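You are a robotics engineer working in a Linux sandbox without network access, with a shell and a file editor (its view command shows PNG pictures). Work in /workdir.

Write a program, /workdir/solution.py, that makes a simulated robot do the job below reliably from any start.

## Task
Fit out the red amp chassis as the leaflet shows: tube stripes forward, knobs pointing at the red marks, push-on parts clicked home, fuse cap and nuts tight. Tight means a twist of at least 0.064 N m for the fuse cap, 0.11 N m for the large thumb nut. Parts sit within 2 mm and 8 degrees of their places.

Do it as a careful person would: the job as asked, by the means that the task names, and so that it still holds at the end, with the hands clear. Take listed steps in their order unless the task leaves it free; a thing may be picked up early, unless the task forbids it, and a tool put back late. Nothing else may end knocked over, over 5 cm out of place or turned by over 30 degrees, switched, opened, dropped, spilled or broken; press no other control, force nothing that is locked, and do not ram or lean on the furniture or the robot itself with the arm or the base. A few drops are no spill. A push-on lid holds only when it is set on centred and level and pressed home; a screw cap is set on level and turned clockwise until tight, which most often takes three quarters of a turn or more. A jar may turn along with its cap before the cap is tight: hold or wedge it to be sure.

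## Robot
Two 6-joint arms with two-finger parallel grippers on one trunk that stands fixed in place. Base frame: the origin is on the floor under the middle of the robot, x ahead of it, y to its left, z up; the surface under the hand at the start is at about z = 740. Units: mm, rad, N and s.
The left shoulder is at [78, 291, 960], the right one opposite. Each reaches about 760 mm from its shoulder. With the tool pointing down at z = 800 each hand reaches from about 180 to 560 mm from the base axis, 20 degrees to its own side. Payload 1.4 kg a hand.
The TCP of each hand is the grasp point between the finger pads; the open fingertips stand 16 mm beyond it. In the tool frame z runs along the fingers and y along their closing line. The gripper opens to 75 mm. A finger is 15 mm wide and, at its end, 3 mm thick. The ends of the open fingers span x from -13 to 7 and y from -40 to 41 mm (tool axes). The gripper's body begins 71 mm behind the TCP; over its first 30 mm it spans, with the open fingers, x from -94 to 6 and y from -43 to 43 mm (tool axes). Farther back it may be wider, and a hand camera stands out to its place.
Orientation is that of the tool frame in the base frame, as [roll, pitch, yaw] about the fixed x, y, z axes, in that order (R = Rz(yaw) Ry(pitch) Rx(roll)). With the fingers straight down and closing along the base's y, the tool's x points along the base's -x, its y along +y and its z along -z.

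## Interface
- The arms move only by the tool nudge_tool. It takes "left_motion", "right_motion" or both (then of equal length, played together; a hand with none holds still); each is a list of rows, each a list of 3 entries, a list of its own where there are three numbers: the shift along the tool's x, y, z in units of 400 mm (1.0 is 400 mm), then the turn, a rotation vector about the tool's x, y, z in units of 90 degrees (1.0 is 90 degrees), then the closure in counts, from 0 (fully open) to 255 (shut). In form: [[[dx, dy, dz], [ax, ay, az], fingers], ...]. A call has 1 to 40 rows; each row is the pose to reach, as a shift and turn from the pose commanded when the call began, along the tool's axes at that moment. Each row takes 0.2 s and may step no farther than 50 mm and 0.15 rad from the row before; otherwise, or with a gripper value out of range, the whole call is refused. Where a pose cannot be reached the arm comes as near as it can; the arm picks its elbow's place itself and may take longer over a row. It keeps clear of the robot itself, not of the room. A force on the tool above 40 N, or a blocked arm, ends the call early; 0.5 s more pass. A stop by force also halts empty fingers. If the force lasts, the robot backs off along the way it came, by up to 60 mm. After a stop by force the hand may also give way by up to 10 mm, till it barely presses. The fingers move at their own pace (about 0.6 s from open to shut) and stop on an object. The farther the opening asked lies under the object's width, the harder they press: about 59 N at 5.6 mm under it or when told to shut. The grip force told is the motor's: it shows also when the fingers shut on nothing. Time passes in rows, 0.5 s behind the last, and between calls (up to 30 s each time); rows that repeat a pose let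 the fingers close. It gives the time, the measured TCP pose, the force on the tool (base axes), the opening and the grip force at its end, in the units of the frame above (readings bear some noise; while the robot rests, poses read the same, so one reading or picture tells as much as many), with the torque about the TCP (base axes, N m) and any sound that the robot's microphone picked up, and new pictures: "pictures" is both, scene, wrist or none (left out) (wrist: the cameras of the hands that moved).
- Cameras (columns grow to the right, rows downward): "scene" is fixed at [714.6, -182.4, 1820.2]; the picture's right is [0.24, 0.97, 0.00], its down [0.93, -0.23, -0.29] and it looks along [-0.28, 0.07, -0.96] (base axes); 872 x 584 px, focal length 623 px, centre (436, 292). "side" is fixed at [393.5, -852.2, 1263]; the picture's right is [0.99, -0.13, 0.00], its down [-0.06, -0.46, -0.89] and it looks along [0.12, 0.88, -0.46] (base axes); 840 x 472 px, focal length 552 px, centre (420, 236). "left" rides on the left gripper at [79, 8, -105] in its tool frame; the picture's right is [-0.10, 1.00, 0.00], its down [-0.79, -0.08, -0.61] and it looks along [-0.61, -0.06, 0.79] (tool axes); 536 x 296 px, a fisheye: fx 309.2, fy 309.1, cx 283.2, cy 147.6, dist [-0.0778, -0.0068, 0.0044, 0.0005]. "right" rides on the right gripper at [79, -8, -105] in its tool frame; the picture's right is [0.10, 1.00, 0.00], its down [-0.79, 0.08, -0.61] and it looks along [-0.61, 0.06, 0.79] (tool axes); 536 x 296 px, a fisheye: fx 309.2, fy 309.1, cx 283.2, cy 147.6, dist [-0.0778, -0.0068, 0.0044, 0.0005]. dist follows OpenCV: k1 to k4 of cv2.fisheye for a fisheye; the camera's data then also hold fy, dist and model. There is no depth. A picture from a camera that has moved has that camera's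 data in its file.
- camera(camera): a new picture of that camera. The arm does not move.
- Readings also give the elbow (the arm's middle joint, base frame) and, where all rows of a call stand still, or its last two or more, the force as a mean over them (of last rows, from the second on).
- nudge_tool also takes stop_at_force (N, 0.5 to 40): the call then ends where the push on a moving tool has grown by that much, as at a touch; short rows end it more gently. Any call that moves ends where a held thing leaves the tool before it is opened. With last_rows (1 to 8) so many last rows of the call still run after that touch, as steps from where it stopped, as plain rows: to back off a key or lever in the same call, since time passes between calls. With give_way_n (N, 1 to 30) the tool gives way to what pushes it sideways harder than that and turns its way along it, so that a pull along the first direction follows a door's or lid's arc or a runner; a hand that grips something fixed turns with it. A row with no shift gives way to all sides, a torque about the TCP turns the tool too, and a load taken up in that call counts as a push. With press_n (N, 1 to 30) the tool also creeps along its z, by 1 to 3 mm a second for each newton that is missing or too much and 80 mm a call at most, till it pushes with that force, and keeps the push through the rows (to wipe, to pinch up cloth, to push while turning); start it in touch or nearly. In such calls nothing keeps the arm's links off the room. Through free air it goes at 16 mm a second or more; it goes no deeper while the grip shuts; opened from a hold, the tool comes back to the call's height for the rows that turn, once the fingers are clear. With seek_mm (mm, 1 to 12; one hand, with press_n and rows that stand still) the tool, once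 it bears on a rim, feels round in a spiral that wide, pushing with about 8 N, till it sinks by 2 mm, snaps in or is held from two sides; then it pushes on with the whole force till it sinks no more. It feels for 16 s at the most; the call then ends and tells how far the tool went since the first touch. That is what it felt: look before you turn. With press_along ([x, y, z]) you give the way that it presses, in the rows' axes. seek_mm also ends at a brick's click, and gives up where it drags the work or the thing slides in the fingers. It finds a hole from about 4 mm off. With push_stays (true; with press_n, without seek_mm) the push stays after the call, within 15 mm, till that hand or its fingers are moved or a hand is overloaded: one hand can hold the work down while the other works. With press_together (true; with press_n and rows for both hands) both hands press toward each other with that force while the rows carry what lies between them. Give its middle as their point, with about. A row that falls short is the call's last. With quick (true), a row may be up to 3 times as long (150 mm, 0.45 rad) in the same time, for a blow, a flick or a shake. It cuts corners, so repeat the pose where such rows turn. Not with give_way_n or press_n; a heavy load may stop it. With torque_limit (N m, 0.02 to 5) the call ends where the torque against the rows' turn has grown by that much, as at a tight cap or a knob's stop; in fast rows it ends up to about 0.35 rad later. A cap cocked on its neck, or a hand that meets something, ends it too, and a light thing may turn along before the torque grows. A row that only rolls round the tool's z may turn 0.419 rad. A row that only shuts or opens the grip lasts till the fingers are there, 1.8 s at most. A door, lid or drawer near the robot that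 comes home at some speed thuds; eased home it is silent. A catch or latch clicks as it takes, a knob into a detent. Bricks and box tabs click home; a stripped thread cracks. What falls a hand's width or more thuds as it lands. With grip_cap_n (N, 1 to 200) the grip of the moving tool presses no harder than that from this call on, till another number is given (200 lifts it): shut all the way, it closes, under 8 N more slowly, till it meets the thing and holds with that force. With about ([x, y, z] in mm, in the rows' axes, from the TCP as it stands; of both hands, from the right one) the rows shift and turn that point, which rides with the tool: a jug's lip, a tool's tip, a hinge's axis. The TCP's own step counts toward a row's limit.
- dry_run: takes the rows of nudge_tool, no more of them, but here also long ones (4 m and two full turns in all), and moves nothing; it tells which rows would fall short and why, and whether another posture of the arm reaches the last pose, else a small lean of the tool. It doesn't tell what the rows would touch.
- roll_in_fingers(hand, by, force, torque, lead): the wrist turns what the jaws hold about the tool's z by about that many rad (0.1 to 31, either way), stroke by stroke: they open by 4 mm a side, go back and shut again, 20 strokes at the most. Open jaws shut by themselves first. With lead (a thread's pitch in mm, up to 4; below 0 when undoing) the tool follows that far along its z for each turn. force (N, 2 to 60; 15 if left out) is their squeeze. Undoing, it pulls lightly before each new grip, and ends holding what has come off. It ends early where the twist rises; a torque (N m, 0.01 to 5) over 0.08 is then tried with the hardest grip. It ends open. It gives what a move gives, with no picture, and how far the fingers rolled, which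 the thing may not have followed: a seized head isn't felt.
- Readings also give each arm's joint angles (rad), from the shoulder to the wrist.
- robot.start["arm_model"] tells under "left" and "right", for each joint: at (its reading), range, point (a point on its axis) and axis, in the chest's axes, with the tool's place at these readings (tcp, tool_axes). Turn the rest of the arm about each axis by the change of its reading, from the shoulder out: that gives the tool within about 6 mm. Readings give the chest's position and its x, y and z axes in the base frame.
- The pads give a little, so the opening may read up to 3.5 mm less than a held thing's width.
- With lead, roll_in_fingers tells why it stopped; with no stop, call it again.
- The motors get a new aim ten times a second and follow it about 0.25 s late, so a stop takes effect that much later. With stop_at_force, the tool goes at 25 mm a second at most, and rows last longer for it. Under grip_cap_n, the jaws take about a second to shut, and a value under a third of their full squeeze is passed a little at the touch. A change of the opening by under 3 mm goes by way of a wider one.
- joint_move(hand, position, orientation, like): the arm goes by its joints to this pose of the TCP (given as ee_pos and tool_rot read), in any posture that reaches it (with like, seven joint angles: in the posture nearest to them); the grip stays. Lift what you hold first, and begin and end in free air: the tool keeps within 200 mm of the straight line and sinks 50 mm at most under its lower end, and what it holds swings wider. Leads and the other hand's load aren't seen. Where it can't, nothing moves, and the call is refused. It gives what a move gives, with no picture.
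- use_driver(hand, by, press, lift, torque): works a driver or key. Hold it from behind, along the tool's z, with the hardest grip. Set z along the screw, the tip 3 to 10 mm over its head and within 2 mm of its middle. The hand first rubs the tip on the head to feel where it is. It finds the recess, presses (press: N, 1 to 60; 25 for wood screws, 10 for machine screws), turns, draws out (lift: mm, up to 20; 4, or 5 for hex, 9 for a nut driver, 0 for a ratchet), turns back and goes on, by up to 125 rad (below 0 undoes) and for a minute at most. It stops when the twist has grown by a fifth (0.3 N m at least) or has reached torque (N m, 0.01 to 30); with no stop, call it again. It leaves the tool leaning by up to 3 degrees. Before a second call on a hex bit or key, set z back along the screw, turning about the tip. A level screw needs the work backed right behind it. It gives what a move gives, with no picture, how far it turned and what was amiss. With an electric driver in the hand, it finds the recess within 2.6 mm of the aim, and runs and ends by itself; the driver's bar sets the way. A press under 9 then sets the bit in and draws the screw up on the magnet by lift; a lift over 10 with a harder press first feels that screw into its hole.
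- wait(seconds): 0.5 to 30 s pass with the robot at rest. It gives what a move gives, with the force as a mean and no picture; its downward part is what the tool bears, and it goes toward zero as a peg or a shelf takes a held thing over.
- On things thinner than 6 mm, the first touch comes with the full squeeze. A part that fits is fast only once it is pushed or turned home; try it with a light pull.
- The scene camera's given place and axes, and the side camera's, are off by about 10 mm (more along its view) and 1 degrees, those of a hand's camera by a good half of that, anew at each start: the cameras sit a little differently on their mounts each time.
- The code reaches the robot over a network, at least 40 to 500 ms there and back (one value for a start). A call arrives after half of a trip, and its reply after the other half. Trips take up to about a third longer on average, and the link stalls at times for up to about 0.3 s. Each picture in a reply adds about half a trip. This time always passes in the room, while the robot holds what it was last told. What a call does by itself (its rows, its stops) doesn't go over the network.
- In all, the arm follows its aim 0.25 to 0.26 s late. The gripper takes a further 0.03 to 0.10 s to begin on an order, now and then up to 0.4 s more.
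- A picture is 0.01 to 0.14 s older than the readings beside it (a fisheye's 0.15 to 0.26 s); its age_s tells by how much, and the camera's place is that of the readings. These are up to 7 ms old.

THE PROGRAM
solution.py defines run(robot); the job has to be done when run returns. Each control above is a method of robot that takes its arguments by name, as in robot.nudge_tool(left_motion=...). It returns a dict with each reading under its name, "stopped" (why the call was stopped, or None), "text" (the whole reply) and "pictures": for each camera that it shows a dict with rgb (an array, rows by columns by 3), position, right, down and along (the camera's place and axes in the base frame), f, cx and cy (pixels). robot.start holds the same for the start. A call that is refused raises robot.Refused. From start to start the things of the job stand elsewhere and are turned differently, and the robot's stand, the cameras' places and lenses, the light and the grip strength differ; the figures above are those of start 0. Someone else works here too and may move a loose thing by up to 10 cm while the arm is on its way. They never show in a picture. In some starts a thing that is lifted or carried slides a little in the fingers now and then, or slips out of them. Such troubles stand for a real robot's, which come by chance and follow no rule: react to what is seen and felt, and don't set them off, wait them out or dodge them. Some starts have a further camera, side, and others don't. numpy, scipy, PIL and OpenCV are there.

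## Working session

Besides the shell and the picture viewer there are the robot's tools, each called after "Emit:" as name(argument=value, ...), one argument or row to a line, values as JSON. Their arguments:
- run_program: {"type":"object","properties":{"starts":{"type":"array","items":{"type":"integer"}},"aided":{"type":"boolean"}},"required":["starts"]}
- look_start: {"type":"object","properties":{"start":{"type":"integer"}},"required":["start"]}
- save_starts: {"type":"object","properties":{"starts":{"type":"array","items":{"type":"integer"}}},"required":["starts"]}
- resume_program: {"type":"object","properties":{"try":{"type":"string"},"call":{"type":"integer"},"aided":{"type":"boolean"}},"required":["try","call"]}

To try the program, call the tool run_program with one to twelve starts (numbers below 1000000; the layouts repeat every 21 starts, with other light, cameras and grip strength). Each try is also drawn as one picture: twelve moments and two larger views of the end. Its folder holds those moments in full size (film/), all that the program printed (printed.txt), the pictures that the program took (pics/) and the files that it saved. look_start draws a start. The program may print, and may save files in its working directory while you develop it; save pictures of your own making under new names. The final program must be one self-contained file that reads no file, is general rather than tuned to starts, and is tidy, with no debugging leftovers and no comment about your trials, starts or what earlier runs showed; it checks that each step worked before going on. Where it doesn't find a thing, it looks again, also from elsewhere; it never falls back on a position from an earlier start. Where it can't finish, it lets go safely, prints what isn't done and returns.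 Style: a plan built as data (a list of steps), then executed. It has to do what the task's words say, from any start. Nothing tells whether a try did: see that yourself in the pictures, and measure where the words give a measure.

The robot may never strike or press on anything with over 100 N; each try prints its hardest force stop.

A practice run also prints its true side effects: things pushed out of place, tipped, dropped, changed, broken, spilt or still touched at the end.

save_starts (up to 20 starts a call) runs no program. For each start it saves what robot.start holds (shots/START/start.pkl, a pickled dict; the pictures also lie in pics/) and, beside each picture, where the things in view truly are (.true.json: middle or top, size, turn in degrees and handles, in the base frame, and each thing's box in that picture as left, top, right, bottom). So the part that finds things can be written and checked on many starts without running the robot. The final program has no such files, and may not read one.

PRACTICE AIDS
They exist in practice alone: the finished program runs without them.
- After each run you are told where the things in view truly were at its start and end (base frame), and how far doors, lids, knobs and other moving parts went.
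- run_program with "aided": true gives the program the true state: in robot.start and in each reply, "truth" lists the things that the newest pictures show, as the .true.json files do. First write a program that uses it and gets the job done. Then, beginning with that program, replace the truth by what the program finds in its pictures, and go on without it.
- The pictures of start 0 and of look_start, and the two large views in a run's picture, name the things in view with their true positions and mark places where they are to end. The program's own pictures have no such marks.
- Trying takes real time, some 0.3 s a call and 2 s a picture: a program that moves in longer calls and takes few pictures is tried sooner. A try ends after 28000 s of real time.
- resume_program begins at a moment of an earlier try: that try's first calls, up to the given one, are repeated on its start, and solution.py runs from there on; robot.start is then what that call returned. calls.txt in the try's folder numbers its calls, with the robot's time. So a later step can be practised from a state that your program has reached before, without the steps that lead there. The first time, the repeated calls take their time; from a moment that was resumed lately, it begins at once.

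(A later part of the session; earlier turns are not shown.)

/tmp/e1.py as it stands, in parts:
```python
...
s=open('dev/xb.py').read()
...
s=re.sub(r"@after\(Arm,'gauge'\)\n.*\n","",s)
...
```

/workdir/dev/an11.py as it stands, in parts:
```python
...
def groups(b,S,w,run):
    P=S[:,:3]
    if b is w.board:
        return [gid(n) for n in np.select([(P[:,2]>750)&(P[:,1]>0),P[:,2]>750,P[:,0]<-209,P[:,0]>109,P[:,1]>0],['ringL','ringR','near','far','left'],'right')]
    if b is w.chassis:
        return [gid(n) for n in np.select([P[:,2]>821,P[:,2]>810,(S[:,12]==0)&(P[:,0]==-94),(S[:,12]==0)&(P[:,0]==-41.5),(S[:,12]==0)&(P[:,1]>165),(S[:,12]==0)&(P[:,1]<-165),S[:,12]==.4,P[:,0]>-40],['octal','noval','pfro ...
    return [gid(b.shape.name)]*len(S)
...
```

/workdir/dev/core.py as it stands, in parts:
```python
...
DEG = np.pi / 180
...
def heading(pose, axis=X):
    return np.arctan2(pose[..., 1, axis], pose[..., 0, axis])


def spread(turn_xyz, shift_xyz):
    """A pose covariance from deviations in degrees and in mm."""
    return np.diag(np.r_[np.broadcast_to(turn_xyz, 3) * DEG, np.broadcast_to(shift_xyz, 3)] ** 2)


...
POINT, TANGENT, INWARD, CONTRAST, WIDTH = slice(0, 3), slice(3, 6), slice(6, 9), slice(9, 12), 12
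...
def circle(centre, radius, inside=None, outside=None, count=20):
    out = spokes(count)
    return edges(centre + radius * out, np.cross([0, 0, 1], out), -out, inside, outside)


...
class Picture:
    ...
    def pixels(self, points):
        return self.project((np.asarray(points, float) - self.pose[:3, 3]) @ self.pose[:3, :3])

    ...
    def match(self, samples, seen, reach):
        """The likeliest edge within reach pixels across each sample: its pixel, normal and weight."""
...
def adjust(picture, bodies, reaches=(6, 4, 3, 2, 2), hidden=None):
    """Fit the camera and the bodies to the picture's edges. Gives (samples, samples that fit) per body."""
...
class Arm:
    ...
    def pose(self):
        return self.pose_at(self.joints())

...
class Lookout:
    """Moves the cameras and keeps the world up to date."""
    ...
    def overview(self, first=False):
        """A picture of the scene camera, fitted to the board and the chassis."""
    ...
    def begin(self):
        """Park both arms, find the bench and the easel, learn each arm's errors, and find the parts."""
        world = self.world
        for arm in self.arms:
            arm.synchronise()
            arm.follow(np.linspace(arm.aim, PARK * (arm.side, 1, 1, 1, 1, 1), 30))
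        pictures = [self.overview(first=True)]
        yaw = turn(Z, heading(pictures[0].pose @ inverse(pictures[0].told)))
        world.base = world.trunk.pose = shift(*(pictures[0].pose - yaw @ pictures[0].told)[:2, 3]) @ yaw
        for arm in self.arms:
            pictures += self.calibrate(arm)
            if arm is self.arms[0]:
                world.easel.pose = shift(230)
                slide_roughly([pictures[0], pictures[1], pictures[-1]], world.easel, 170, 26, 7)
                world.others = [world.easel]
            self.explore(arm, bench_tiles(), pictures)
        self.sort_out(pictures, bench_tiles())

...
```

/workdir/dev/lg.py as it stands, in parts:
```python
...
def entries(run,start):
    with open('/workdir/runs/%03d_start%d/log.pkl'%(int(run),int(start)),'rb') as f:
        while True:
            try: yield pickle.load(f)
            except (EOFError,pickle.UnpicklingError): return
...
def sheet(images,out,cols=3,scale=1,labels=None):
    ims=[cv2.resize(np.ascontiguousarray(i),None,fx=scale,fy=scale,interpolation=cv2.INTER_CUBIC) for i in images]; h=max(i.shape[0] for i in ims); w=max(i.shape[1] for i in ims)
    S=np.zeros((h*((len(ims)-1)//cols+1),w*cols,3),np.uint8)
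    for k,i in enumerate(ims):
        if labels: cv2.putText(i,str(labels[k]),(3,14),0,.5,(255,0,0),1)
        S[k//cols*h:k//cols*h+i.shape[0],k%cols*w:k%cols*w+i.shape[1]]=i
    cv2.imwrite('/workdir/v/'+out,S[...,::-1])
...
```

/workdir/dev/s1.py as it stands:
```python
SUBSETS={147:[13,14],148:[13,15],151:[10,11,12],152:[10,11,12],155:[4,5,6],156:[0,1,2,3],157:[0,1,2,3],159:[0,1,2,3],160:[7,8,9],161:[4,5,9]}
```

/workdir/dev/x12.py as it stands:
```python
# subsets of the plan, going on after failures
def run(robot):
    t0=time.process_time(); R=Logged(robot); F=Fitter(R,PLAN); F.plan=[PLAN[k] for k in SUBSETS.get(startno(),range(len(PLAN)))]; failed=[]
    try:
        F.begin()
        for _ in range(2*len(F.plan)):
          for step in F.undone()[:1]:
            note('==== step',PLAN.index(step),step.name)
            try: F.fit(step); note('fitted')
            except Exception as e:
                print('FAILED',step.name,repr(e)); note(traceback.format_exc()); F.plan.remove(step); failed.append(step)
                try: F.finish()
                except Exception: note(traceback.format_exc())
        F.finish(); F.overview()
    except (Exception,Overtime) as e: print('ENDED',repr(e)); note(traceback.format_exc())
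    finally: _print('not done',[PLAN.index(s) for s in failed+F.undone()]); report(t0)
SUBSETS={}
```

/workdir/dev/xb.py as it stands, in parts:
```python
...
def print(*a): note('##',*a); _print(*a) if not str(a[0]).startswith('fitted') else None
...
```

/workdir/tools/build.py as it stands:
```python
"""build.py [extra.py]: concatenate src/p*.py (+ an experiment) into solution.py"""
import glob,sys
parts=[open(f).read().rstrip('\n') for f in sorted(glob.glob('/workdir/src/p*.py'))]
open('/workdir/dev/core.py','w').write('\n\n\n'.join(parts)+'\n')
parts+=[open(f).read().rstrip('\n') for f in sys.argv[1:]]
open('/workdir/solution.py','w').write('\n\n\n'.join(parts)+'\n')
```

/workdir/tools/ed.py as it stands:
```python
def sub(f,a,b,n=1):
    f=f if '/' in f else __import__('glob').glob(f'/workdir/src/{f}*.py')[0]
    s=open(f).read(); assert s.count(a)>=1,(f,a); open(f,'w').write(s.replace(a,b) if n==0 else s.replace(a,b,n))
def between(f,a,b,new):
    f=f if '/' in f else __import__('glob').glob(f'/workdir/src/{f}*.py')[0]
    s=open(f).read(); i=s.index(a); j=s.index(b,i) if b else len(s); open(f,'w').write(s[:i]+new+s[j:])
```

```bash
cd /workdir && cat src/p2_pictures.py; sed -n 1,128p src/p4_world.py; sed -n 146,213p src/p4_world.py
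```

```text
# ---------------------------------------------------------------- pictures and edge fitting

COLOURS = dict(red=(110, 35, 28), cream=(190, 175, 115), white=(205, 190, 150), board=(85, 88, 88),
               ring=(175, 115, 58), wood=(185, 150, 90), black=(25, 22, 18), mark=(190, 40, 25),
               ink=(90, 80, 55), shade=(60, 35, 22), bark=(110, 70, 32), hole=(45, 28, 15),
               finger=(45, 42, 32), behind=(150, 130, 90), paper=(205, 185, 145))
POINT, TANGENT, INWARD, CONTRAST, WIDTH = slice(0, 3), slice(3, 6), slice(6, 9), slice(9, 12), 12


def tone(rgb):
    return np.log(np.asarray(rgb, np.float32) + 12)


def edges(points, tangent, inward, inside=None, outside=None, width=0):
    """Samples of a step between two colours (any two, if none is named) or, with a width, of a line."""
    points = np.atleast_2d(points)
    samples = np.zeros((len(points), 13))
    samples[:, POINT], samples[:, TANGENT], samples[:, INWARD], samples[:, WIDTH] = points, tangent, inward, width
    if inside:
        samples[:, CONTRAST] = tone(COLOURS[inside]) - tone(COLOURS[outside])
    return samples


def straight(start, end, inward, inside=None, outside=None, step=8, width=0):
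    start, way = np.array(start, float), np.subtract(end, start)
    count = max(1, round(length(way) / step))
    return edges(start + (np.arange(count)[:, None] + .5) / count * way, unit(way), inward, inside, outside, width)


def spokes(count, first=0):
    angles = first + np.arange(count) * 2 * np.pi / count
    return np.c_[np.cos(angles), np.sin(angles), np.zeros(count)]


def circle(centre, radius, inside=None, outside=None, count=20):
    out = spokes(count)
    return edges(centre + radius * out, np.cross([0, 0, 1], out), -out, inside, outside)


def sample(image, pixels):
    grid = pixels.reshape(-1, 2).astype(np.float32)
    grid = np.pad(grid, ((0, -len(grid) % 512), (0, 0))).reshape(-1, 512, 2)
    if not len(grid):
        return np.zeros(pixels.shape[:-1] + image.shape[2:], np.float32)
    values = cv2.remap(image, grid, None, cv2.INTER_LINEAR, borderMode=cv2.BORDER_REPLICATE)
    return values.reshape((-1,) + image.shape[2:])[:pixels.size // 2].reshape(pixels.shape[:-1] + image.shape[2:])


class Picture:
    """One picture, its lens and the present estimate of its camera's pose."""

    def __init__(self, data):
        self.rgb, self.focal, self.fisheye = data["rgb"], data["f"], list(data.get("dist", []))
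        self.centre = np.array([data["cx"], data["cy"]])
        self.told = framed(np.transpose([data["right"], data["down"], data["along"]]), data["position"])
        self.size = np.array(self.rgb.shape[1::-1])
        self.sharp = cv2.GaussianBlur(tone(self.rgb), (0, 0), .6)
        self.covered = np.zeros(self.rgb.shape[:2], np.uint8)
        self.assume(self.told, spread(1, 12))

    def assume(self, pose, cov):
        self.pose, self.cov = self.guess, self.guess_cov = pose, cov

    def shrunk(self, factor):
        small = copy.copy(self)
        small.rgb, small.covered = (cv2.resize(image, None, fx=factor, fy=factor, interpolation=cv2.INTER_AREA)
                                    for image in (self.rgb, self.covered))
        small.focal, small.centre, small.size = self.focal * factor, (self.centre + .5) * factor - .5, np.array(small.rgb.shape[1::-1])
        small.sharp = cv2.GaussianBlur(tone(small.rgb), (0, 0), .5)
        return small

    def project(self, points):
        """The pixels of points given in the camera's frame."""
        if not self.fisheye:
            return points[..., :2] / np.maximum(points[..., 2:], 1) * self.focal + self.centre
        radius = np.hypot(points[..., 0], points[..., 1]) + 1e-9
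        angle = np.arctan2(radius, points[..., 2])
        return points[..., :2] * (self.focal * angle * self.bending(angle) / radius)[..., None] + self.centre

    def bending(self, angle):
        return np.polyval([*self.fisheye[::-1], 1], np.minimum(angle ** 2, 2.5))

    def pixels(self, points):
        return self.project((np.asarray(points, float) - self.pose[:3, 3]) @ self.pose[:3, :3])

    def rays(self, pixels):
        flat = (np.asarray(pixels, float) - self.centre) / self.focal
        radius = length(flat) + 1e-12
        angle = np.arctan(radius)
        if self.fisheye:
            for _ in range(8):
                angle = radius / self.bending(angle)
        rays = np.concatenate([flat * (np.sin(angle) / radius)[..., None], np.cos(angle)[..., None]], -1)
        return rays @ self.pose[:3, :3].T

    def hits(self, pixels, height):
        rays = self.rays(pixels)
        return self.pose[:3, 3] + rays * (height - self.pose[2, 3]) / np.minimum(rays[..., 2:], -1e-3)

    def shows(self, pixels):
        inside = ((pixels > 3) & (pixels < self.size - 4)).all(-1)
        index = np.clip(pixels, 0, self.size - 1).astype(int)
        return inside & (self.covered[index[..., 1], index[..., 0]] == 0)

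    def trace(self, samples, seen):
        """For edge samples under the pose(s) seen from the camera: pixel, inward normal, pixels per mm."""
        here, ahead, inward = (self.project(carry(seen, samples[:, POINT] + step))
                               for step in (0, .2 * samples[:, TANGENT], .2 * samples[:, INWARD]))
        normal = unit((ahead - here)[..., ::-1] * [-1, 1])
        scale = (normal * (inward - here)).sum(-1) * 5
        return here, normal * np.sign(scale)[..., None], np.abs(scale)

    def match(self, samples, seen, reach):
        """The likeliest edge within reach pixels across each sample: its pixel, normal and weight."""
        here, normal, scale = self.trace(samples, seen)
        steps = np.arange(-reach - 4, reach + 4.01, .5)
        profile = sample(self.sharp, here[:, None] + steps[:, None] * normal[:, None])
        size = length(samples[:, CONTRAST])[:, None]
        value = (profile * samples[:, None, CONTRAST]).sum(-1) / np.maximum(size, .01) ** 2
        narrow = value[:, 8:-8] - (value[:, 4:-12] + value[:, 12:-4]) / 2
        broad = (value[:, 7:-9] + value[:, 8:-8] + value[:, 9:-7]) / 3 - (value[:, :-16] + value[:, 16:]) / 2
        span = (samples[:, WIDTH] * scale)[:, None]
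        response = np.select([size == 0, span == 0, span < 2.2],
                             [length(profile[:, 10:-6] - profile[:, 6:-10]), value[:, 10:-6] - value[:, 6:-10], narrow],
                             broad)
        steps, before, middle, after = steps[9:-9], response[:, :-2], response[:, 1:-1], response[:, 2:]
        merit = np.where((middle >= before) & (middle > after),
                         np.minimum(middle, .5) * (1 - .5 * (steps / reach) ** 2), -1)
        best = np.arange(len(samples)), merit.argmax(1)
        before, middle, after = before[best], middle[best], after[best]
        offset = steps[best[1]] + np.clip(.25 * (before - after) / np.minimum(before - 2 * middle + after, -1e-6), -.5, .5)
        return here + offset[:, None] * normal, normal, np.where(merit[best] > .06, np.minimum(middle / .3, 1), 0)

    def agreement(self, samples, seen):
        """How well step edges fit under each of many poses, forgiving a few pixels."""
        here, normal, _ = self.trace(samples, seen)
        contrast = samples[:, CONTRAST] / (length(samples[:, CONTRAST])[:, None] ** 2 + 1e-9)
        soft = cv2.GaussianBlur(self.sharp, (0, 0), 1.9)
        step = sample(soft, here + 3 * normal) - sample(soft, here - 3 * normal)
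        return (np.clip((step * contrast).sum(-1), 0, .7) * self.shows(here)).sum(-1)

    def evidence(self):
        """What this picture alone says of its camera: a pose and the information on it."""
        gain = np.linalg.inv(self.cov)
        information = gain - np.linalg.inv(self.guess_cov) + np.linalg.inv(spread(20, 100))
        offset = np.linalg.solve(information, gain @ untwist(inverse(self.guess) @ self.pose))
        return self.guess @ twist(offset), information


@dataclass(eq=False)
class Body:
    """A rigid thing: its shape, its pose and the covariance of that pose in its own axes."""
    shape: object
    pose: np.ndarray
    cov: np.ndarray


def adjust(picture, bodies, reaches=(6, 4, 3, 2, 2), hidden=None):
    """Fit the camera and the bodies to the picture's edges. Gives (samples, samples that fit) per body."""
    members = [picture] + bodies
    priors = [picture.guess] + [body.pose for body in bodies]
    gains = [np.linalg.inv(cov) for cov in [picture.guess_cov] + [body.cov for body in bodies]]
    blocks = [slice(6 * k, 6 * k + 6) for k in range(len(members))]
    outlines = [None] * len(bodies)
    for stage, reach in enumerate(reaches):
        matches = []
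        for k, body in enumerate(bodies):
            seen = inverse(picture.pose) @ body.pose
            if stage in (0, len(reaches) - 2):
                samples = body.shape.outline(inverse(seen)[:3, 3])
                here, _, scale = picture.trace(samples, seen)
                samples = samples[picture.shows(here) & (scale > .1) & (carry(seen, samples[:, POINT])[:, 2] > 20)]
                if hidden:
                    samples = samples[~hidden(carry(body.pose, samples[:, POINT]), picture.pose[:3, 3], body)]
                outlines[k] = samples
            matches.append((outlines[k][:, POINT], *picture.match(outlines[k], seen, reach)))
        for _ in range(3):
            system, pull, counts = np.zeros((6 * len(members),) * 2), np.zeros(6 * len(members)), []
            for member, prior, gain, block in zip(members, priors, gains, blocks):
                system[block, block] = gain
                pull[block] = gain @ untwist(inverse(prior) @ member.pose)
            for body, (points, found, normal, weight), block in zip(bodies, matches, blocks[1:]):
                seen = inverse(picture.pose) @ body.pose
                local = carry(seen, points)
                misses = ((picture.project(local + np.eye(4, 3, -1)[:, None] * .01) - found) * normal).sum(-1)
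                miss, slope = misses[0], (misses[1:] - misses[0]).T / .01
                rows = np.zeros((len(points), len(pull)))
                rows[:, :6] = -np.c_[np.cross(local, slope), slope]
                rows[:, block] = np.c_[np.cross(points, slope @ seen[:3, :3]), slope @ seen[:3, :3]]
                trust = weight / (1 + (miss / (.25 * reach)) ** 2) / (.45 * reach) ** 2
                system += rows.T @ (rows * trust[:, None])
                pull += rows.T @ (trust * miss)
                counts.append((len(points), float((weight * (np.abs(miss) < 1)).sum())))
            change = -np.linalg.solve(system, pull)
            for member, block in zip(members, blocks):
                member.pose = member.pose @ twist(change[block])
    cov = np.linalg.inv(system)
    for member, block in zip(members, blocks):
        member.cov = cov[block, block]
    return counts


def grid(*axes):
    return np.stack(np.meshgrid(*axes, indexing="ij"), -1).reshape(-1, len(axes))


def aim_roughly(picture, bodies, swing, roll):
    """Turn the camera's estimate by up to swing and roll degrees to where the bodies' edges fit best."""
    steps = np.arange(-swing * DEG, swing * DEG, 4 / picture.focal)
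    turns = twist(grid(steps, steps, np.arange(-roll, roll + .1, 1.5) * DEG, [0], [0], [0]))
    score = np.zeros(len(turns))
    for body in bodies:
        seen = inverse(picture.pose) @ body.pose
        samples = body.shape.outline(inverse(seen)[:3, 3])
        samples = samples[(samples[:, WIDTH] == 0) & (carry(seen, samples[:, POINT])[:, 2] > 20)][::2]
        for first in range(0, len(turns), 1000):
            score[first:first + 1000] += picture.agreement(samples, inverse(turns[first:first + 1000]) @ seen)
    picture.pose = picture.pose @ turns[score.argmax()]


def slide_roughly(pictures, body, reach, swing, step):
    """Slide a body by up to reach and turn it by up to swing degrees to where its edges fit best."""
    steps = np.arange(-(reach // step), reach // step + 1) * step
    x, y, yaw = grid(steps, steps, np.arange(-swing, swing + .1, 2) * DEG).T
    poses = shift(x, y) @ body.pose @ turn(Z, yaw)
    score = np.zeros(len(poses))
    for picture in pictures:
        samples = body.shape.outline(carry(inverse(body.pose), [picture.pose[:3, 3]])[0])
        samples = samples[samples[:, WIDTH] == 0]
        samples = samples[::len(samples) // 80 + 1]
        for first in range(0, len(poses), 1000):
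            score[first:first + 1000] += picture.agreement(samples, inverse(picture.pose) @ poses[first:first + 1000])
    body.pose = poses[score.argmax()]
# ---------------------------------------------------------------- the world and its free room

PAD = np.array([(6, 16), (-7, 16), (-38, -28), (-75, -47), (-94, -53), (-94, -71), (6, -71)], np.float32)
CAMERA = {hand: framed([[-.0975 * side, -.787, -.6092], [.9952, -.0771 * side, -.0597 * side], [0, -.6121, .7908]],
                       (79.2, 7.74 * side, -105.2)) for hand, side in SIDE.items()}


def finger_thickness(z):
    return np.interp(z, (-49.4, -11, 16), (23.5, 7.7, 2.9))


def hand_balls(inner, outer):
    """Balls (x, y, z, radius) round a hand whose fingers move between two openings; the radii hold a margin."""
    rim = []
    for start, end in zip(PAD, np.roll(PAD, -1, 0)):
        step = 6 if min(start[1], end[1]) > -30 else 13
        rim += list(np.linspace(start, end, int(length(end - start) / step) + 1, endpoint=False))
    rim += [(6, 10), (6, 4), (6, -8), (-5, 0), (-15, -15), (-10, -32), (-25, -45), (-50, -55)]
    balls = [(x, side * y, z, .6 + (16 - z) / 30) for x, z in rim for side in (1, -1)
             for y in (inner / 2, outer / 2 + finger_thickness(z))]
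    balls += [(x, y, -86, 20) for x in np.linspace(-80, -8, 4) for y in np.linspace(-30, 30, 3)]
    balls += [(x, 0, -114, 12) for x in (10, 30, 50)]
    return np.array(balls + [(83, 0, -108, 25), (-44, 0, -120, 36), (-44, 0, -175, 60)])


def part_balls(kind, held):
    """Balls that fill a part held at a pose in the tool's frame."""
    balls = []
    for x, y, z, half_x, half_y, radius, half_z in kind.solids:
        size = min(half_x + radius, half_y + radius, max(half_z, 4))
        spans = [max(half - size, 0) for half in (half_x + radius, half_y + radius, half_z)]
        steps = [np.linspace(-span, span, int(np.ceil(span / max(size, 6))) + 1) for span in spans]
        balls += [(*centre, size) for centre in carry(held, grid(*steps) + (x, y, z))]
    return np.array(balls)


class Solids:
    """The solids of some bodies, to measure distances to."""

    def __init__(self, bodies):
        tables = [np.reshape(body.shape.solids, (-1, 7)) for body in bodies]
        self.frames = np.concatenate([shift(*-table[:, :3].T) @ inverse(body.pose)
                                      for body, table in zip(bodies, tables)]).astype(np.float32)
        self.sizes = np.concatenate(tables)[:, 3:].astype(np.float32)

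    def gaps(self, points, which):
        """The distances of points (n x 3, or such a set for each) from some of the solids."""
        frames, (half_x, half_y, radius, half_z) = self.frames[which], self.sizes[which].T[..., None]
        x, y, z = np.moveaxis(np.abs(frames[:, :3, :3] @ np.swapaxes(np.float32(points), -1, -2) + frames[:, :3, 3:]), 1, 0)
        x, y, z = x - half_x, y - half_y, z - half_z
        flat = np.sqrt(np.maximum(x, 0) ** 2 + np.maximum(y, 0) ** 2) + np.minimum(np.maximum(x, y), 0) - radius
        return np.sqrt(np.maximum(flat, 0) ** 2 + np.maximum(z, 0) ** 2) + np.minimum(np.maximum(flat, z), 0)

    def distance(self, points):
        return self.gaps(points, slice(None)).min(0)

    def block(self, points, eye):
        """Which points have a solid between them and the eye."""
        starts = carry(self.frames, points + 3 * unit(eye - points))
        ways = carry(self.frames, [eye]) - starts + 1e-6
        halves = np.c_[self.sizes[:, :2] + self.sizes[:, 2:3], self.sizes[:, 3]][:, None] - .7
        enter = np.maximum(((-starts - np.sign(ways) * halves) / ways).max(-1), 0)
        leave = np.minimum(((-starts + np.sign(ways) * halves) / ways).min(-1), 1)
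        solid, point = np.nonzero(enter < leave)
        start, way = starts[solid, point, :2], ways[solid, point, :2]
        nearest = np.clip(-(start * way).sum(-1) / (way * way).sum(-1), enter[solid, point], leave[solid, point])
        radius = self.sizes[solid, 2]
        blocked = np.zeros(len(points), bool)
        blocked[point[(radius == 0) | (length(start + nearest[:, None] * way) < radius - .7)]] = True
        return blocked

    def clearance(self, poses, balls, enough=25):
        """For each pose, the least gap between the balls and the solids, up to enough."""
        least = np.full(len(poses), enough, np.float32)
        cells = np.unique(np.floor(balls[:, :3] / 45), axis=0, return_inverse=True)[1].ravel()
        groups = sorted((np.float32(balls[cells == cell]) for cell in range(cells.max() + 1)), key=len)
        for batch in np.array_split(np.arange(len(poses)), len(poses) // 600 + 1):
            for group in groups:
                batch = batch[least[batch] > -10]
                if not len(batch):
                    break
                middle, frames = group[:, :3].mean(0), np.float32(poses[batch])
                extent = (length(group[:, :3] - middle) + group[:, 3]).max()
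                centres = carry(frames, [middle])[:, 0]
                hub = centres.mean(0)
                about_here = np.flatnonzero(self.gaps([hub], slice(None))[:, 0] < length(centres - hub).max() + extent + enough)
                solid, pose = np.nonzero(self.gaps(centres, about_here) < extent + least[batch])
                gaps = self.gaps(np.float32(carry(frames, group[:, :3]))[pose], about_here[solid]) - group[:, 3]
                np.minimum.at(least, batch[pose], gaps.min(1))
        return least


@dataclass(eq=False)
class Part(Body):
    score: float = 0
    fitted: object = None                           # the step of the plan that it fulfils
    latched: bool = False
    missed: list = field(default_factory=list)      # the poses of the tool at which a grasp failed
    odds: np.ndarray = None                         # for each variant of its pose, as logarithms; the first is the best

    def __post_init__(self):
        self.odds = np.zeros(len(self.shape.variants))
        self.odds[0] = 3 * (self.shape.hole and self.pose[Z, Z] > .99)

    @property
    def chances(self):
        chances = np.exp(self.odds - self.odds.max())
        return chances / chances.sum()

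    def within(self, degrees):
        """The chance that its stripe or its closed end is this near to where it is thought to be."""
        return self.chances[self.shape.variants[:, X, X] > np.cos(degrees * DEG)].sum()

    @property
    def known(self):
        return self.within(22) > .85

    def weigh(self, evidence):
        """Add to the odds and take on the best variant."""
        self.odds = self.odds + evidence
        best = sum(gaussian_filter(self.chances, width, mode="wrap") for width in (.8, 12)).argmax()
        self.pose, self.odds = self.pose @ self.shape.variants[best], np.roll(self.odds, -best)

    def doubt(self, degrees):
        """Allow for its having rolled a little."""
        chances = gaussian_filter(self.chances, degrees / 3, mode="wrap") if self.shape.stripe else self.chances
        self.odds = np.log(chances + .01 / len(chances))

class World:
    """What is known of the bench."""

    def __init__(self):
        self.base = np.eye(4)
        self.board = Body(board_shape(), np.eye(4), spread(1e-3, 1e-2))
        self.chassis = Body(chassis_shape(), np.eye(4), spread((1e-3, 1e-3, 5), (30, 30, 1e-2)))
        trunk = [box(-80, 166, -432, 432, 800, 863)] + [post(*place[:2], 62, 860, 1200) for place in SHOULDER.values()]
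        self.trunk = Body(Fixture(np.zeros((0, 13)), trunk), np.eye(4), np.eye(6))
        floor = [box(-210, 110, -360, 360, TABLE - 20, BOARD), box(TABLE_EDGE, 500, -800, 800, TABLE - 40, TABLE)]
        self.floor = Body(Fixture(np.zeros((0, 13)), floor), np.eye(4), np.eye(6))
        self.easel = Body(easel_shape(), shift(150), spread((1e-3, 1e-3, 2), (8, 8, 1e-2)))
        self.others = [Body(self.easel.shape, shift(150, y), None) for y in (-130, 130)]
        self.parts = []

    def solids(self, but=()):
        bodies = [self.floor, self.board, self.chassis, self.trunk, *self.others, *self.parts]
        return Solids([body for body in bodies if body not in but])

    def loosen(self, points):
        """Take the clicked-in part that is nearest to some points to have come loose."""
        latched = [part for part in self.parts if part.latched]
        if latched:
            part = min(latched, key=lambda part: Solids([part]).distance(points).min())
            part.latched, part.fitted = False, None

    def hidden(self, points, eye, body):
        """Which points of a body have something else between them and the eye."""
        unseen = [self.trunk, *self.others] + [body] * isinstance(body, Part)
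        return self.solids(but=unseen).block(points, eye)


def on_board(points):
    return (np.abs(points[..., X] + 50) < 160) & (np.abs(points[..., Y]) < 360)


def floor_under(points):
    return np.where(on_board(points), BOARD, TABLE)


def upright(pose):
    return pose[..., Z, Z] > np.cos(4 * DEG)


def in_holder(kind, poses):
    places, reach, _ = kind.holders
    return upright(poses) & (length(poses[..., None, :2, 3] - places).min(-1) < reach)


def put_down(kind, poses):
    """The poses, raised or lowered till the part touches the board, the table or its holder."""
    hull = carry(poses, kind.hull)
    return shift(z=(floor_under(hull) - hull[..., Z]).max(-1) + kind.holders[2] * in_holder(kind, poses)) @ poses


def tilt_of(pose):
    return np.arccos(np.clip(pose[..., Z, Z], -1, 1))


def levelled(kind, pose):
    """A round part that lies nearly as it would on a flat floor, and has one under it, is taken to lie just so."""
    off = kind.tilts[:2][-1] * DEG - tilt_of(pose)
    if kind.block or abs(off) > 7 * DEG:
        return pose
    swing = twist(np.r_[off * unit(np.cross((0, 0, 1), pose[:3, Z])), 0, 0, 0])
    flat = put_down(kind, about(shift(*carry(pose, [kind.middle])[0]), swing) @ pose)
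    belly = carry(flat, kind.hull[length(kind.hull[:, :2]) > .8 * kind.radius])
    return flat if np.ptp(floor_under(belly)) == 0 else pose
```

```bash
cd /workdir && cat dev/lg.py && cat dev/t8.py && ls runs | tr '\n' ' ' && sed -n '/^def board_shape/,/^def easel/p' src/p3_shapes.py
```

```text
import sys,pickle,glob; sys.path.insert(0,'/workdir/dev')
from core import *
np.set_printoptions(suppress=True, precision=1, linewidth=200)
NAMES={'small pre':PREAMP,'black power':POWER,'brown rect':RECTIFIER,'tube shield':SHIELD,'pointer':KNOB,'ceramic':FUSE,'green pilot':JEWEL,'fuse cap':CAP,'large thumb':NUT,'tube guard':GUARD}
KINDS={k.name:k for k in [*NAMES.values(),DISH]}
def kind_of(name): return next((v for k,v in NAMES.items() if name.startswith(k)),None)
def entries(run,start):
    with open('/workdir/runs/%03d_start%d/log.pkl'%(int(run),int(start)),'rb') as f:
        while True:
            try: yield pickle.load(f)
            except (EOFError,pickle.UnpicklingError): return
def picture(e):
    p=Picture(e['pic']); p.assume(e['M'],e['cov'])
    if 'covered' in e: p.covered=np.unpackbits(e['covered'])[:p.covered.size].reshape(p.covered.shape)
    return p
def world_of(e):
    w=World(); w.chassis.pose=e['chassis']; w.easel.pose=e['easel']; w.others=[w.easel]; w.base=w.trunk.pose=e['base']
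    for n,p,f in e['parts']: w.parts.append(Part(KINDS[n],p,None,20,f))
    return w
def true_near(e,kind,place):
    T=[t for t in e['truth'] if kind_of(t['name']) is kind]
    return min(T,key=lambda t:length(np.array(t['centre'])-e['c']-place),default=None)
def sheet(images,out,cols=3,scale=1,labels=None):
    ims=[cv2.resize(np.ascontiguousarray(i),None,fx=scale,fy=scale,interpolation=cv2.INTER_CUBIC) for i in images]; h=max(i.shape[0] for i in ims); w=max(i.shape[1] for i in ims)
    S=np.zeros((h*((len(ims)-1)//cols+1),w*cols,3),np.uint8)
    for k,i in enumerate(ims):
        if labels: cv2.putText(i,str(labels[k]),(3,14),0,.5,(255,0,0),1)
        S[k//cols*h:k//cols*h+i.shape[0],k%cols*w:k%cols*w+i.shape[1]]=i
    cv2.imwrite('/workdir/v/'+out,S[...,::-1])
class Still:
    def __init__(s,e): s.start=e['read']
def arm_of(e,w,hand=None):
    hand=hand or e['cam']; a=Arm(Still(e),hand,w)
    if hand==e['cam']: a.errors=e['errors'].copy(); a.finger_mount=e['mount']@inverse(twist(a.errors[9:]))
    a.aim=a.joints(); return a
"""t8.py RUN START [first last leaning]: replay sort_out on logged pictures"""
from lg import *
import time,resource
run,start=sys.argv[1:3]; E=[]
for e in entries(run,start):
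    if len(sys.argv)>3:
        if e['i']>int(sys.argv[4]): break
        if e['i']>=int(sys.argv[3]) and 'M' in e: E.append(e)
    else:
        if not e['tag'].startswith('begin'): break
        if 'M' in e: E.append(e)
last=[e for e in E if 'parts' in e][-1]; w=world_of(last); w.parts=[p for p in w.parts if p.fitted]
kinds=[s.kind for s in PLAN]+[DISH]
for p in w.parts: kinds.remove(p.shape)
P=[picture(e) for e in E]; t0=time.process_time()
found=find_parts([Scan(p,w,w.parts) for p in P],kinds,bench_tiles(),[],len(sys.argv)>5)
T={}
for e in E:
    for t in e['truth']:
        if kind_of(t['name']): T[t['name'],*np.round(np.array(t['centre'])/15)]=t
s=''
for p in found:
    kinds.remove(p.shape)
    if p.shape is DISH: continue
    c=[t for t in T.values() if kind_of(t['name']) is p.shape]
    t=min(c,key=lambda t:length(np.array(t['centre'])-last['c']-p.middle),default=None)
    d=length(np.array(t['centre'])-last['c']-p.middle) if t else 99
    if d>5 or p.score<1.5*p.shape.least or abs(tilt_of(p.pose)/DEG-t['tilt'])>10: s+=f" | {p.shape.name} {p.middle.round()} s{p.score:.0f} d{d:.0f} t{tilt_of(p.pose)/DEG:.0f}/{t and t['tilt']}"
print(start,len(P),'pics %.0fs %dMB'%(time.process_time()-t0,resource.getrusage(0).ru_maxrss/1000),'missing',[k.name for k in kinds],s)
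003_start0 004_start0 005_start0 005_start4 005_start6 006_start0 006_start21 006_start42 006_start63 007_start0 007_start21 007_start42 007_start63 008_start13 008_start4 008_start6 009_start111 009_start27 009_start48 009_start69 009_start90 010_start111 010_start132 010_start174 010_start213 010_start241 010_start265 010_start280 010_start298 010_start30 010_start48 010_start69 010_start90 011_start16 012_start0 012_start1 012_start11 012_start12 012_start2 012_start4 012_start5 012_start6 012_start7 012_start8 013_start13 013_start14 013_start15 013_start17 013_start18 013_start19 013_start20 013_start24 013_start51 013_start52 014_start8 015_start105 015_start106 015_start107 015_start108 015_start111 015_start112 015_start123 015_start124 016_start126 016_start127 016_start130 016_start131 016_start134 016_start135 016_start136 016_start137 016_start138 016_start139 016_start140 016_start141 017_start147 017_start148 017_start151 017_start152 017_start155 017_start156 017_start157 017_start160 017_start161 018_start168 019_start168 019_start189 019_start210 019_start231 def board_shape():
    parts = [straight((x, -355, BOARD), (x, 355, BOARD), (way, 0, 0), "board", "wood", 15) for x, way in ((-210, 1), (110, -1))]
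    parts += [straight((-205, side * 360, BOARD), (105, side * 360, BOARD), (0, -side, 0), "board", "wood", 12) for side in (1, -1)]
    solids = [box(15, 290, -700, -470, TABLE, 850), box(15, 290, 490, 720, TABLE, 850),
              post(*FUSE_STAND, 8.5, BOARD, 761), post(*JEWEL_RING, 9, BOARD, 758)]
    solids += [post(*place, 2.5, BOARD, 754) for place in NUT_PINS]
    solids += [box(-197, -137, side * 51, side * 60, BOARD, 761) for side in (1, -1)]
    for places, outer, inner, top in ((BIG_RINGS, 18.9, 10, 765.9), (SMALL_RINGS, 13.8, 6.7, 759.6)):
        for place in places:
            parts += [circle((*place, top), inner, "hole", "ring", 12), circle((*place, top), outer, "ring", "bark", 12)]
            solids.append(post(*place, outer, BOARD, top))
    return Fixture(np.vstack(parts), solids)


def easel_shape():
```

```bash
cd /workdir && cat > dev/t10.py <<'EOF'
"""first overview on all logged first scene pictures: chassis pose in board frame against later estimate"""
from lg import *
import os
class R:
    def __init__(s,e): s.e=e; s.start=e['read']
    def camera(s,camera): return {'pictures':{'scene':s.e['pic']}}
out=[]
for d in sorted(glob.glob('/workdir/runs/01[5-9]_*')+glob.glob('/workdir/runs/02*_*')):
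    run,start=re.match(r'.*/(\d+)_start(\d+)',d).groups()
    if not os.path.exists(d+'/log.pkl'): continue
    e=next(entries(run,start),None)
    if not e or e['cam']!='scene': continue
    L=Lookout(R(e),[])
    try: p=L.overview(True)
    except Trouble as t: print(run,start,t); continue
    w=L.world; counts=adjust(p,[w.chassis,w.board],(2,2),w.hidden)
    out.append('%s c%s %.1f fit %s'%(start,w.chassis.pose[:2,3],heading(w.chassis.pose)/DEG,'/'.join('%.2f'%(g/c) for c,g in counts)))
print(' | '.join(out))
EOF
python3 tools/build.py >/dev/null; cd dev && time python3 t10.py
```

```text
105 c[-0.4  0. ] 0.1 fit 0.96/0.86 | 106 c[-0.  -0.1] -0.0 fit 0.92/0.90 | 107 c[-0.  -0.3] 0.0 fit 0.89/0.91 | 108 c[-2.3 32.2] -0.9 fit 0.89/0.85 | 111 c[-0.  -0.2] 0.1 fit 0.90/0.95 | 112 c[ 0.8 -1. ] -0.0 fit 0.94/0.85 | 123 c[ 0.4 -0.5] 0.0 fit 0.86/0.81 | 124 c[-0.2  0.3] 0.0 fit 0.90/0.90 | 126 c[ 0.9 -0.1] -0.1 fit 0.94/0.80 | 127 c[ 0.1 -0.2] 0.0 fit 0.92/0.89 | 130 c[-0.1 -0.5] 0.0 fit 0.95/0.78 | 131 c[-0.2 -0.1] 0.0 fit 0.92/0.88 | 134 c[-0.  0.] 0.1 fit 0.90/0.84 | 135 c[-0.2  0.1] 0.0 fit 0.95/0.96 | 136 c[-0.2  0.2] 0.1 fit 0.91/0.95 | 137 c[5.6 0.8] -0.9 fit 0.96/0.55 | 138 c[-0.2  0.2] 0.1 fit 0.83/0.89 | 139 c[ 0.3 -0.8] 0.0 fit 0.92/0.74 | 140 c[ 0.3 -0.5] -0.0 fit 0.93/0.83 | 141 c[ 0.7 -1.2] -0.0 fit 0.94/0.74 | 147 c[-0.3  0.1] 0.1 fit 0.94/0.86 | 148 c[ 0.2 -1.1] 0.0 fit 0.86/0.91 | 151 c[-0.   0.1] -0.0 fit 0.88/0.83 | 152 c[-0.4 -0.3] 0.1 fit 0.81/0.96 | 155 c[-0.1 -0. ] 0.1 fit 0.94/0.86 | 156 c[ 0.2 -0.9] -0.0 fit 0.90/0.87 | 157 c[-0.1 -0. ] 0.1 fit 0.85/0.95 | 160 c[ 0.8 -0.2] -0.0 fit 0.94/0.79 | 161 c[-0.1 -0. ] -0.0 fit 0.91/0.80 | 168 c[-0.1 -0.4] 0.1 fit 0.92/0.81 | 189 c[-0.1 -0.2] 0.0 fit 0.83/0.88 | 210 c[-0.2  0. ] 0.1 fit 0.91/0.87 | 231 c[-0.1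 -0.4] 0.1 fit 0.83/0.87
real	1m30.642s
user	1m29.582s
sys	0m0.966s
```

```bash
cd /workdir/dev && cat > t11.py <<'EOF'
from lg import *
class R:
    def __init__(s,e): s.e=e; s.start=e['read']
    def camera(s,camera): return {'pictures':{'scene':s.e['pic']}}
ims=[]
for run,start in ((16,137),(16,141)):
    e=next(entries(run,start)); L=Lookout(R(e),[]); p=L.overview(True); w=L.world
    im=cv2.resize(p.rgb,None,fx=2,fy=2,interpolation=cv2.INTER_CUBIC)
    px=p.pixels(w.board.shape.samples[:,POINT])
    for u,v in px: cv2.circle(im,(int(u*2+.5),int(v*2+.5)),1,(0,255,0),-1)
    lo=(px.min(0)*2-20).astype(int); hi=(px.max(0)*2+20).astype(int)
    ims.append(im[lo[1]:hi[1],lo[0]:hi[0]])
sheet(ims,'p.png',1)
EOF
python3 t11.py
```

```text
(no output)
```

View /workdir/v/p.png

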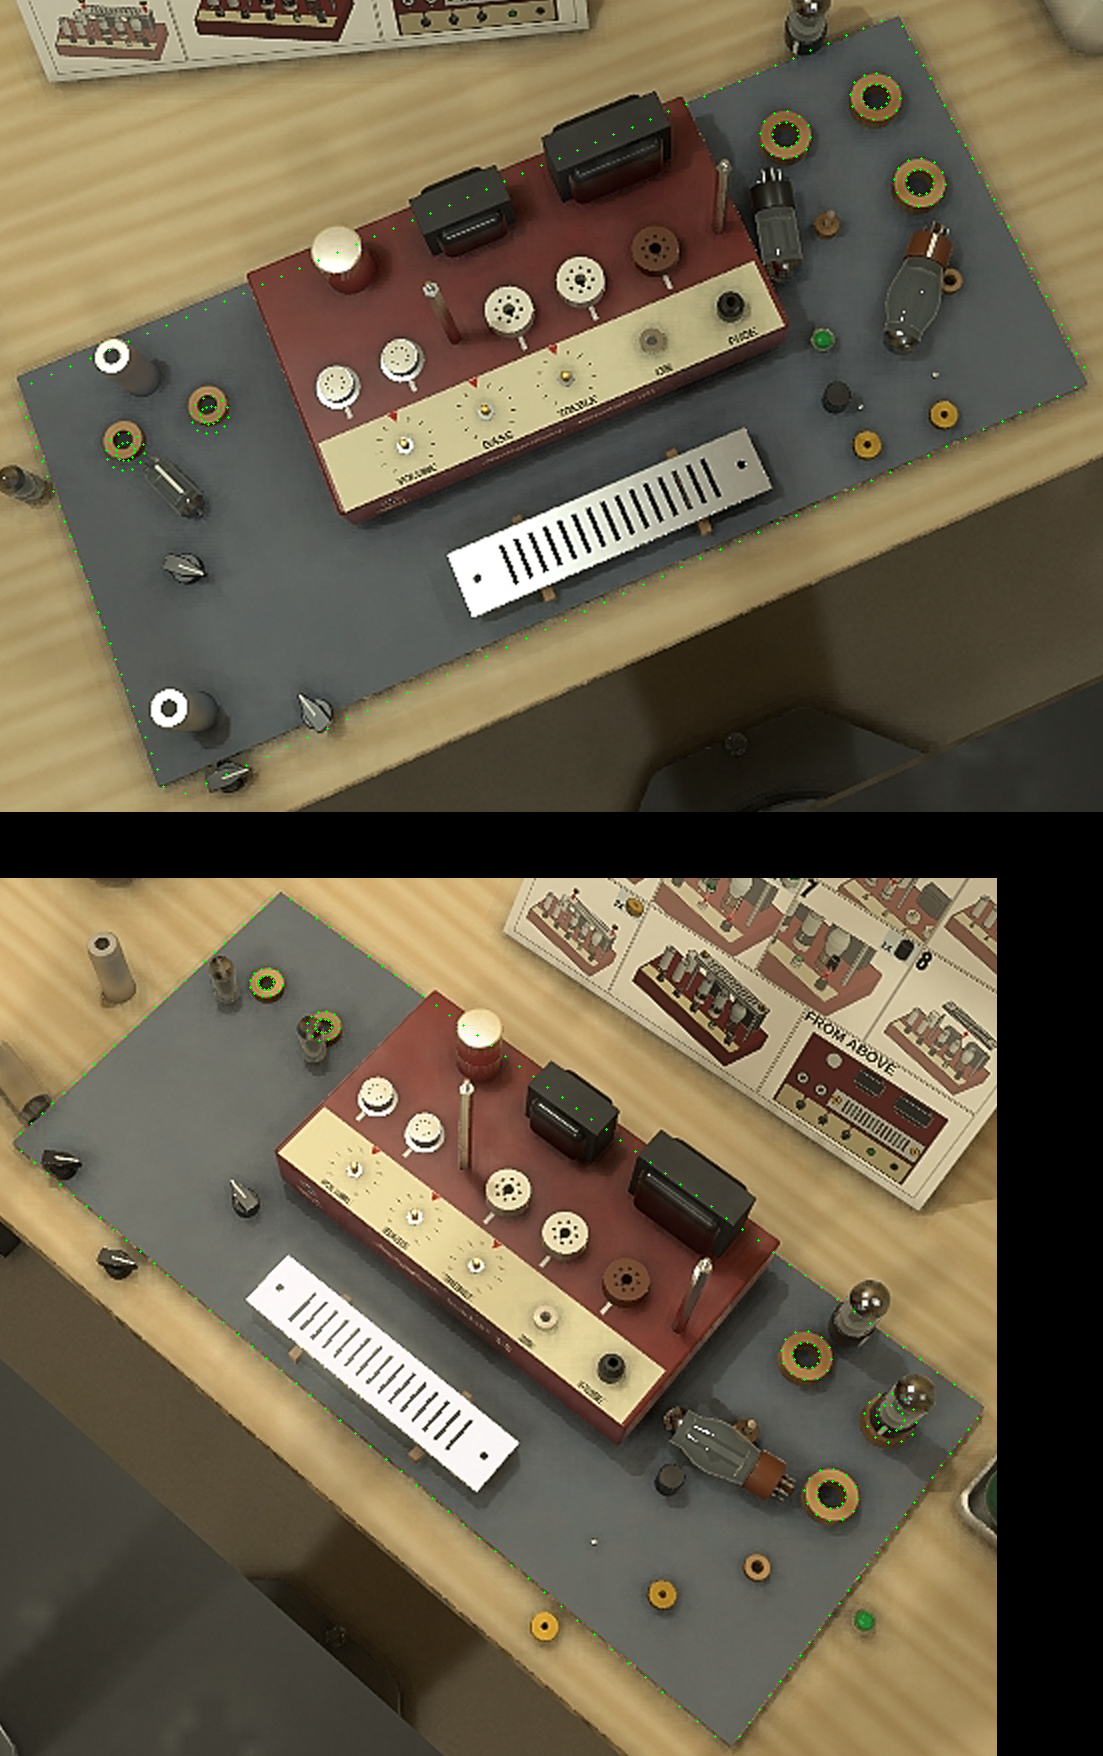

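```bash
cd /workdir && cat > /tmp/e1.py <<'EOF'
from ed import *
sub('p3','"board", "wood"','"mat", "wood"',0)
sub('p2','board=(85, 88, 88),','board=(85, 88, 88), mat=(118, 122, 122),')
sub('p8','''        pictures = [self.overview(first=True)]
''','''        pictures = [self.overview(first=True)]
        world.chassis.cov = world.chassis.cov + spread((0, 0, .4), (2, 2, 0))
''')
EOF
PYTHONPATH=tools python3 /tmp/e1.py; python3 tools/build.py >/dev/null; cd dev && time python3 t10.py
```

```text
105 c[-0.3 -0. ] 0.1 fit 0.96/0.91 | 106 c[ 0.1 -0.1] -0.0 fit 0.91/0.94 | 107 c[ 0.1 -0.2] 0.0 fit 0.89/0.96 | 108 c[-2.2 32.2] -0.9 fit 0.89/0.89 | 111 c[-0.  -0.2] 0.1 fit 0.90/0.96 | 112 c[ 0.6 -0.7] -0.0 fit 0.94/0.91 | 123 c[ 0.5 -0.4] 0.0 fit 0.86/0.87 | 124 c[-0.2  0.2] 0.0 fit 0.90/0.92 | 126 c[0.8 0.1] -0.1 fit 0.94/0.87 | 127 c[ 0.1 -0.2] 0.0 fit 0.92/0.92 | 130 c[-0.  -0.4] 0.0 fit 0.95/0.83 | 131 c[-0.2 -0.1] 0.1 fit 0.92/0.94 | 134 c[-0. -0.] 0.1 fit 0.90/0.87 | 135 c[-0.2  0.1] 0.0 fit 0.95/0.97 | 136 c[-0.1  0.1] 0.1 fit 0.91/0.97 | 137 c[0.8 0.7] -0.1 fit 0.96/0.95 | 138 c[-0.1  0.2] 0.1 fit 0.83/0.93 | 139 c[ 0.4 -0.8] -0.0 fit 0.92/0.81 | 140 c[ 0.2 -0.2] -0.0 fit 0.93/0.89 | 141 c[ 0.5 -0.8] 0.0 fit 0.94/0.80 | 147 c[-0.2  0.1] 0.1 fit 0.95/0.89 | 148 c[ 0.2 -0.8] 0.0 fit 0.86/0.94 | 151 c[-0.1 -0.1] -0.0 fit 0.88/0.85 | 152 c[-0.3 -0.3] 0.2 fit 0.81/0.99 | 155 c[-0.1  0. ] 0.1 fit 0.94/0.90 | 156 c[ 0.1 -0.7] -0.0 fit 0.90/0.92 | 157 c[-0.1 -0. ] 0.1 fit 0.85/0.97 | 160 c[ 0.8 -0.2] -0.0 fit 0.94/0.85 | 161 c[-0.2  0. ] -0.0 fit 0.91/0.86 | 168 c[ 0.  -0.3] 0.1 fit 0.91/0.88 | 189 c[-0.  -0.2] 0.0 fit 0.83/0.91 | 210 c[-0.1  0. ] 0.1 fit 0.91/0.91 | 231 c[-0.  -0.2] 0.1 fit 0.83/0.92
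real	1m10.153s
user	1m9.271s
sys	0m1.040s
```

```bash
cd /workdir && python3 tools/build.py dev/xb.py dev/x12.py dev/s1.py && python3 -c "import ast;ast.parse(open('solution.py').read())"
```

```text
(no output)
```

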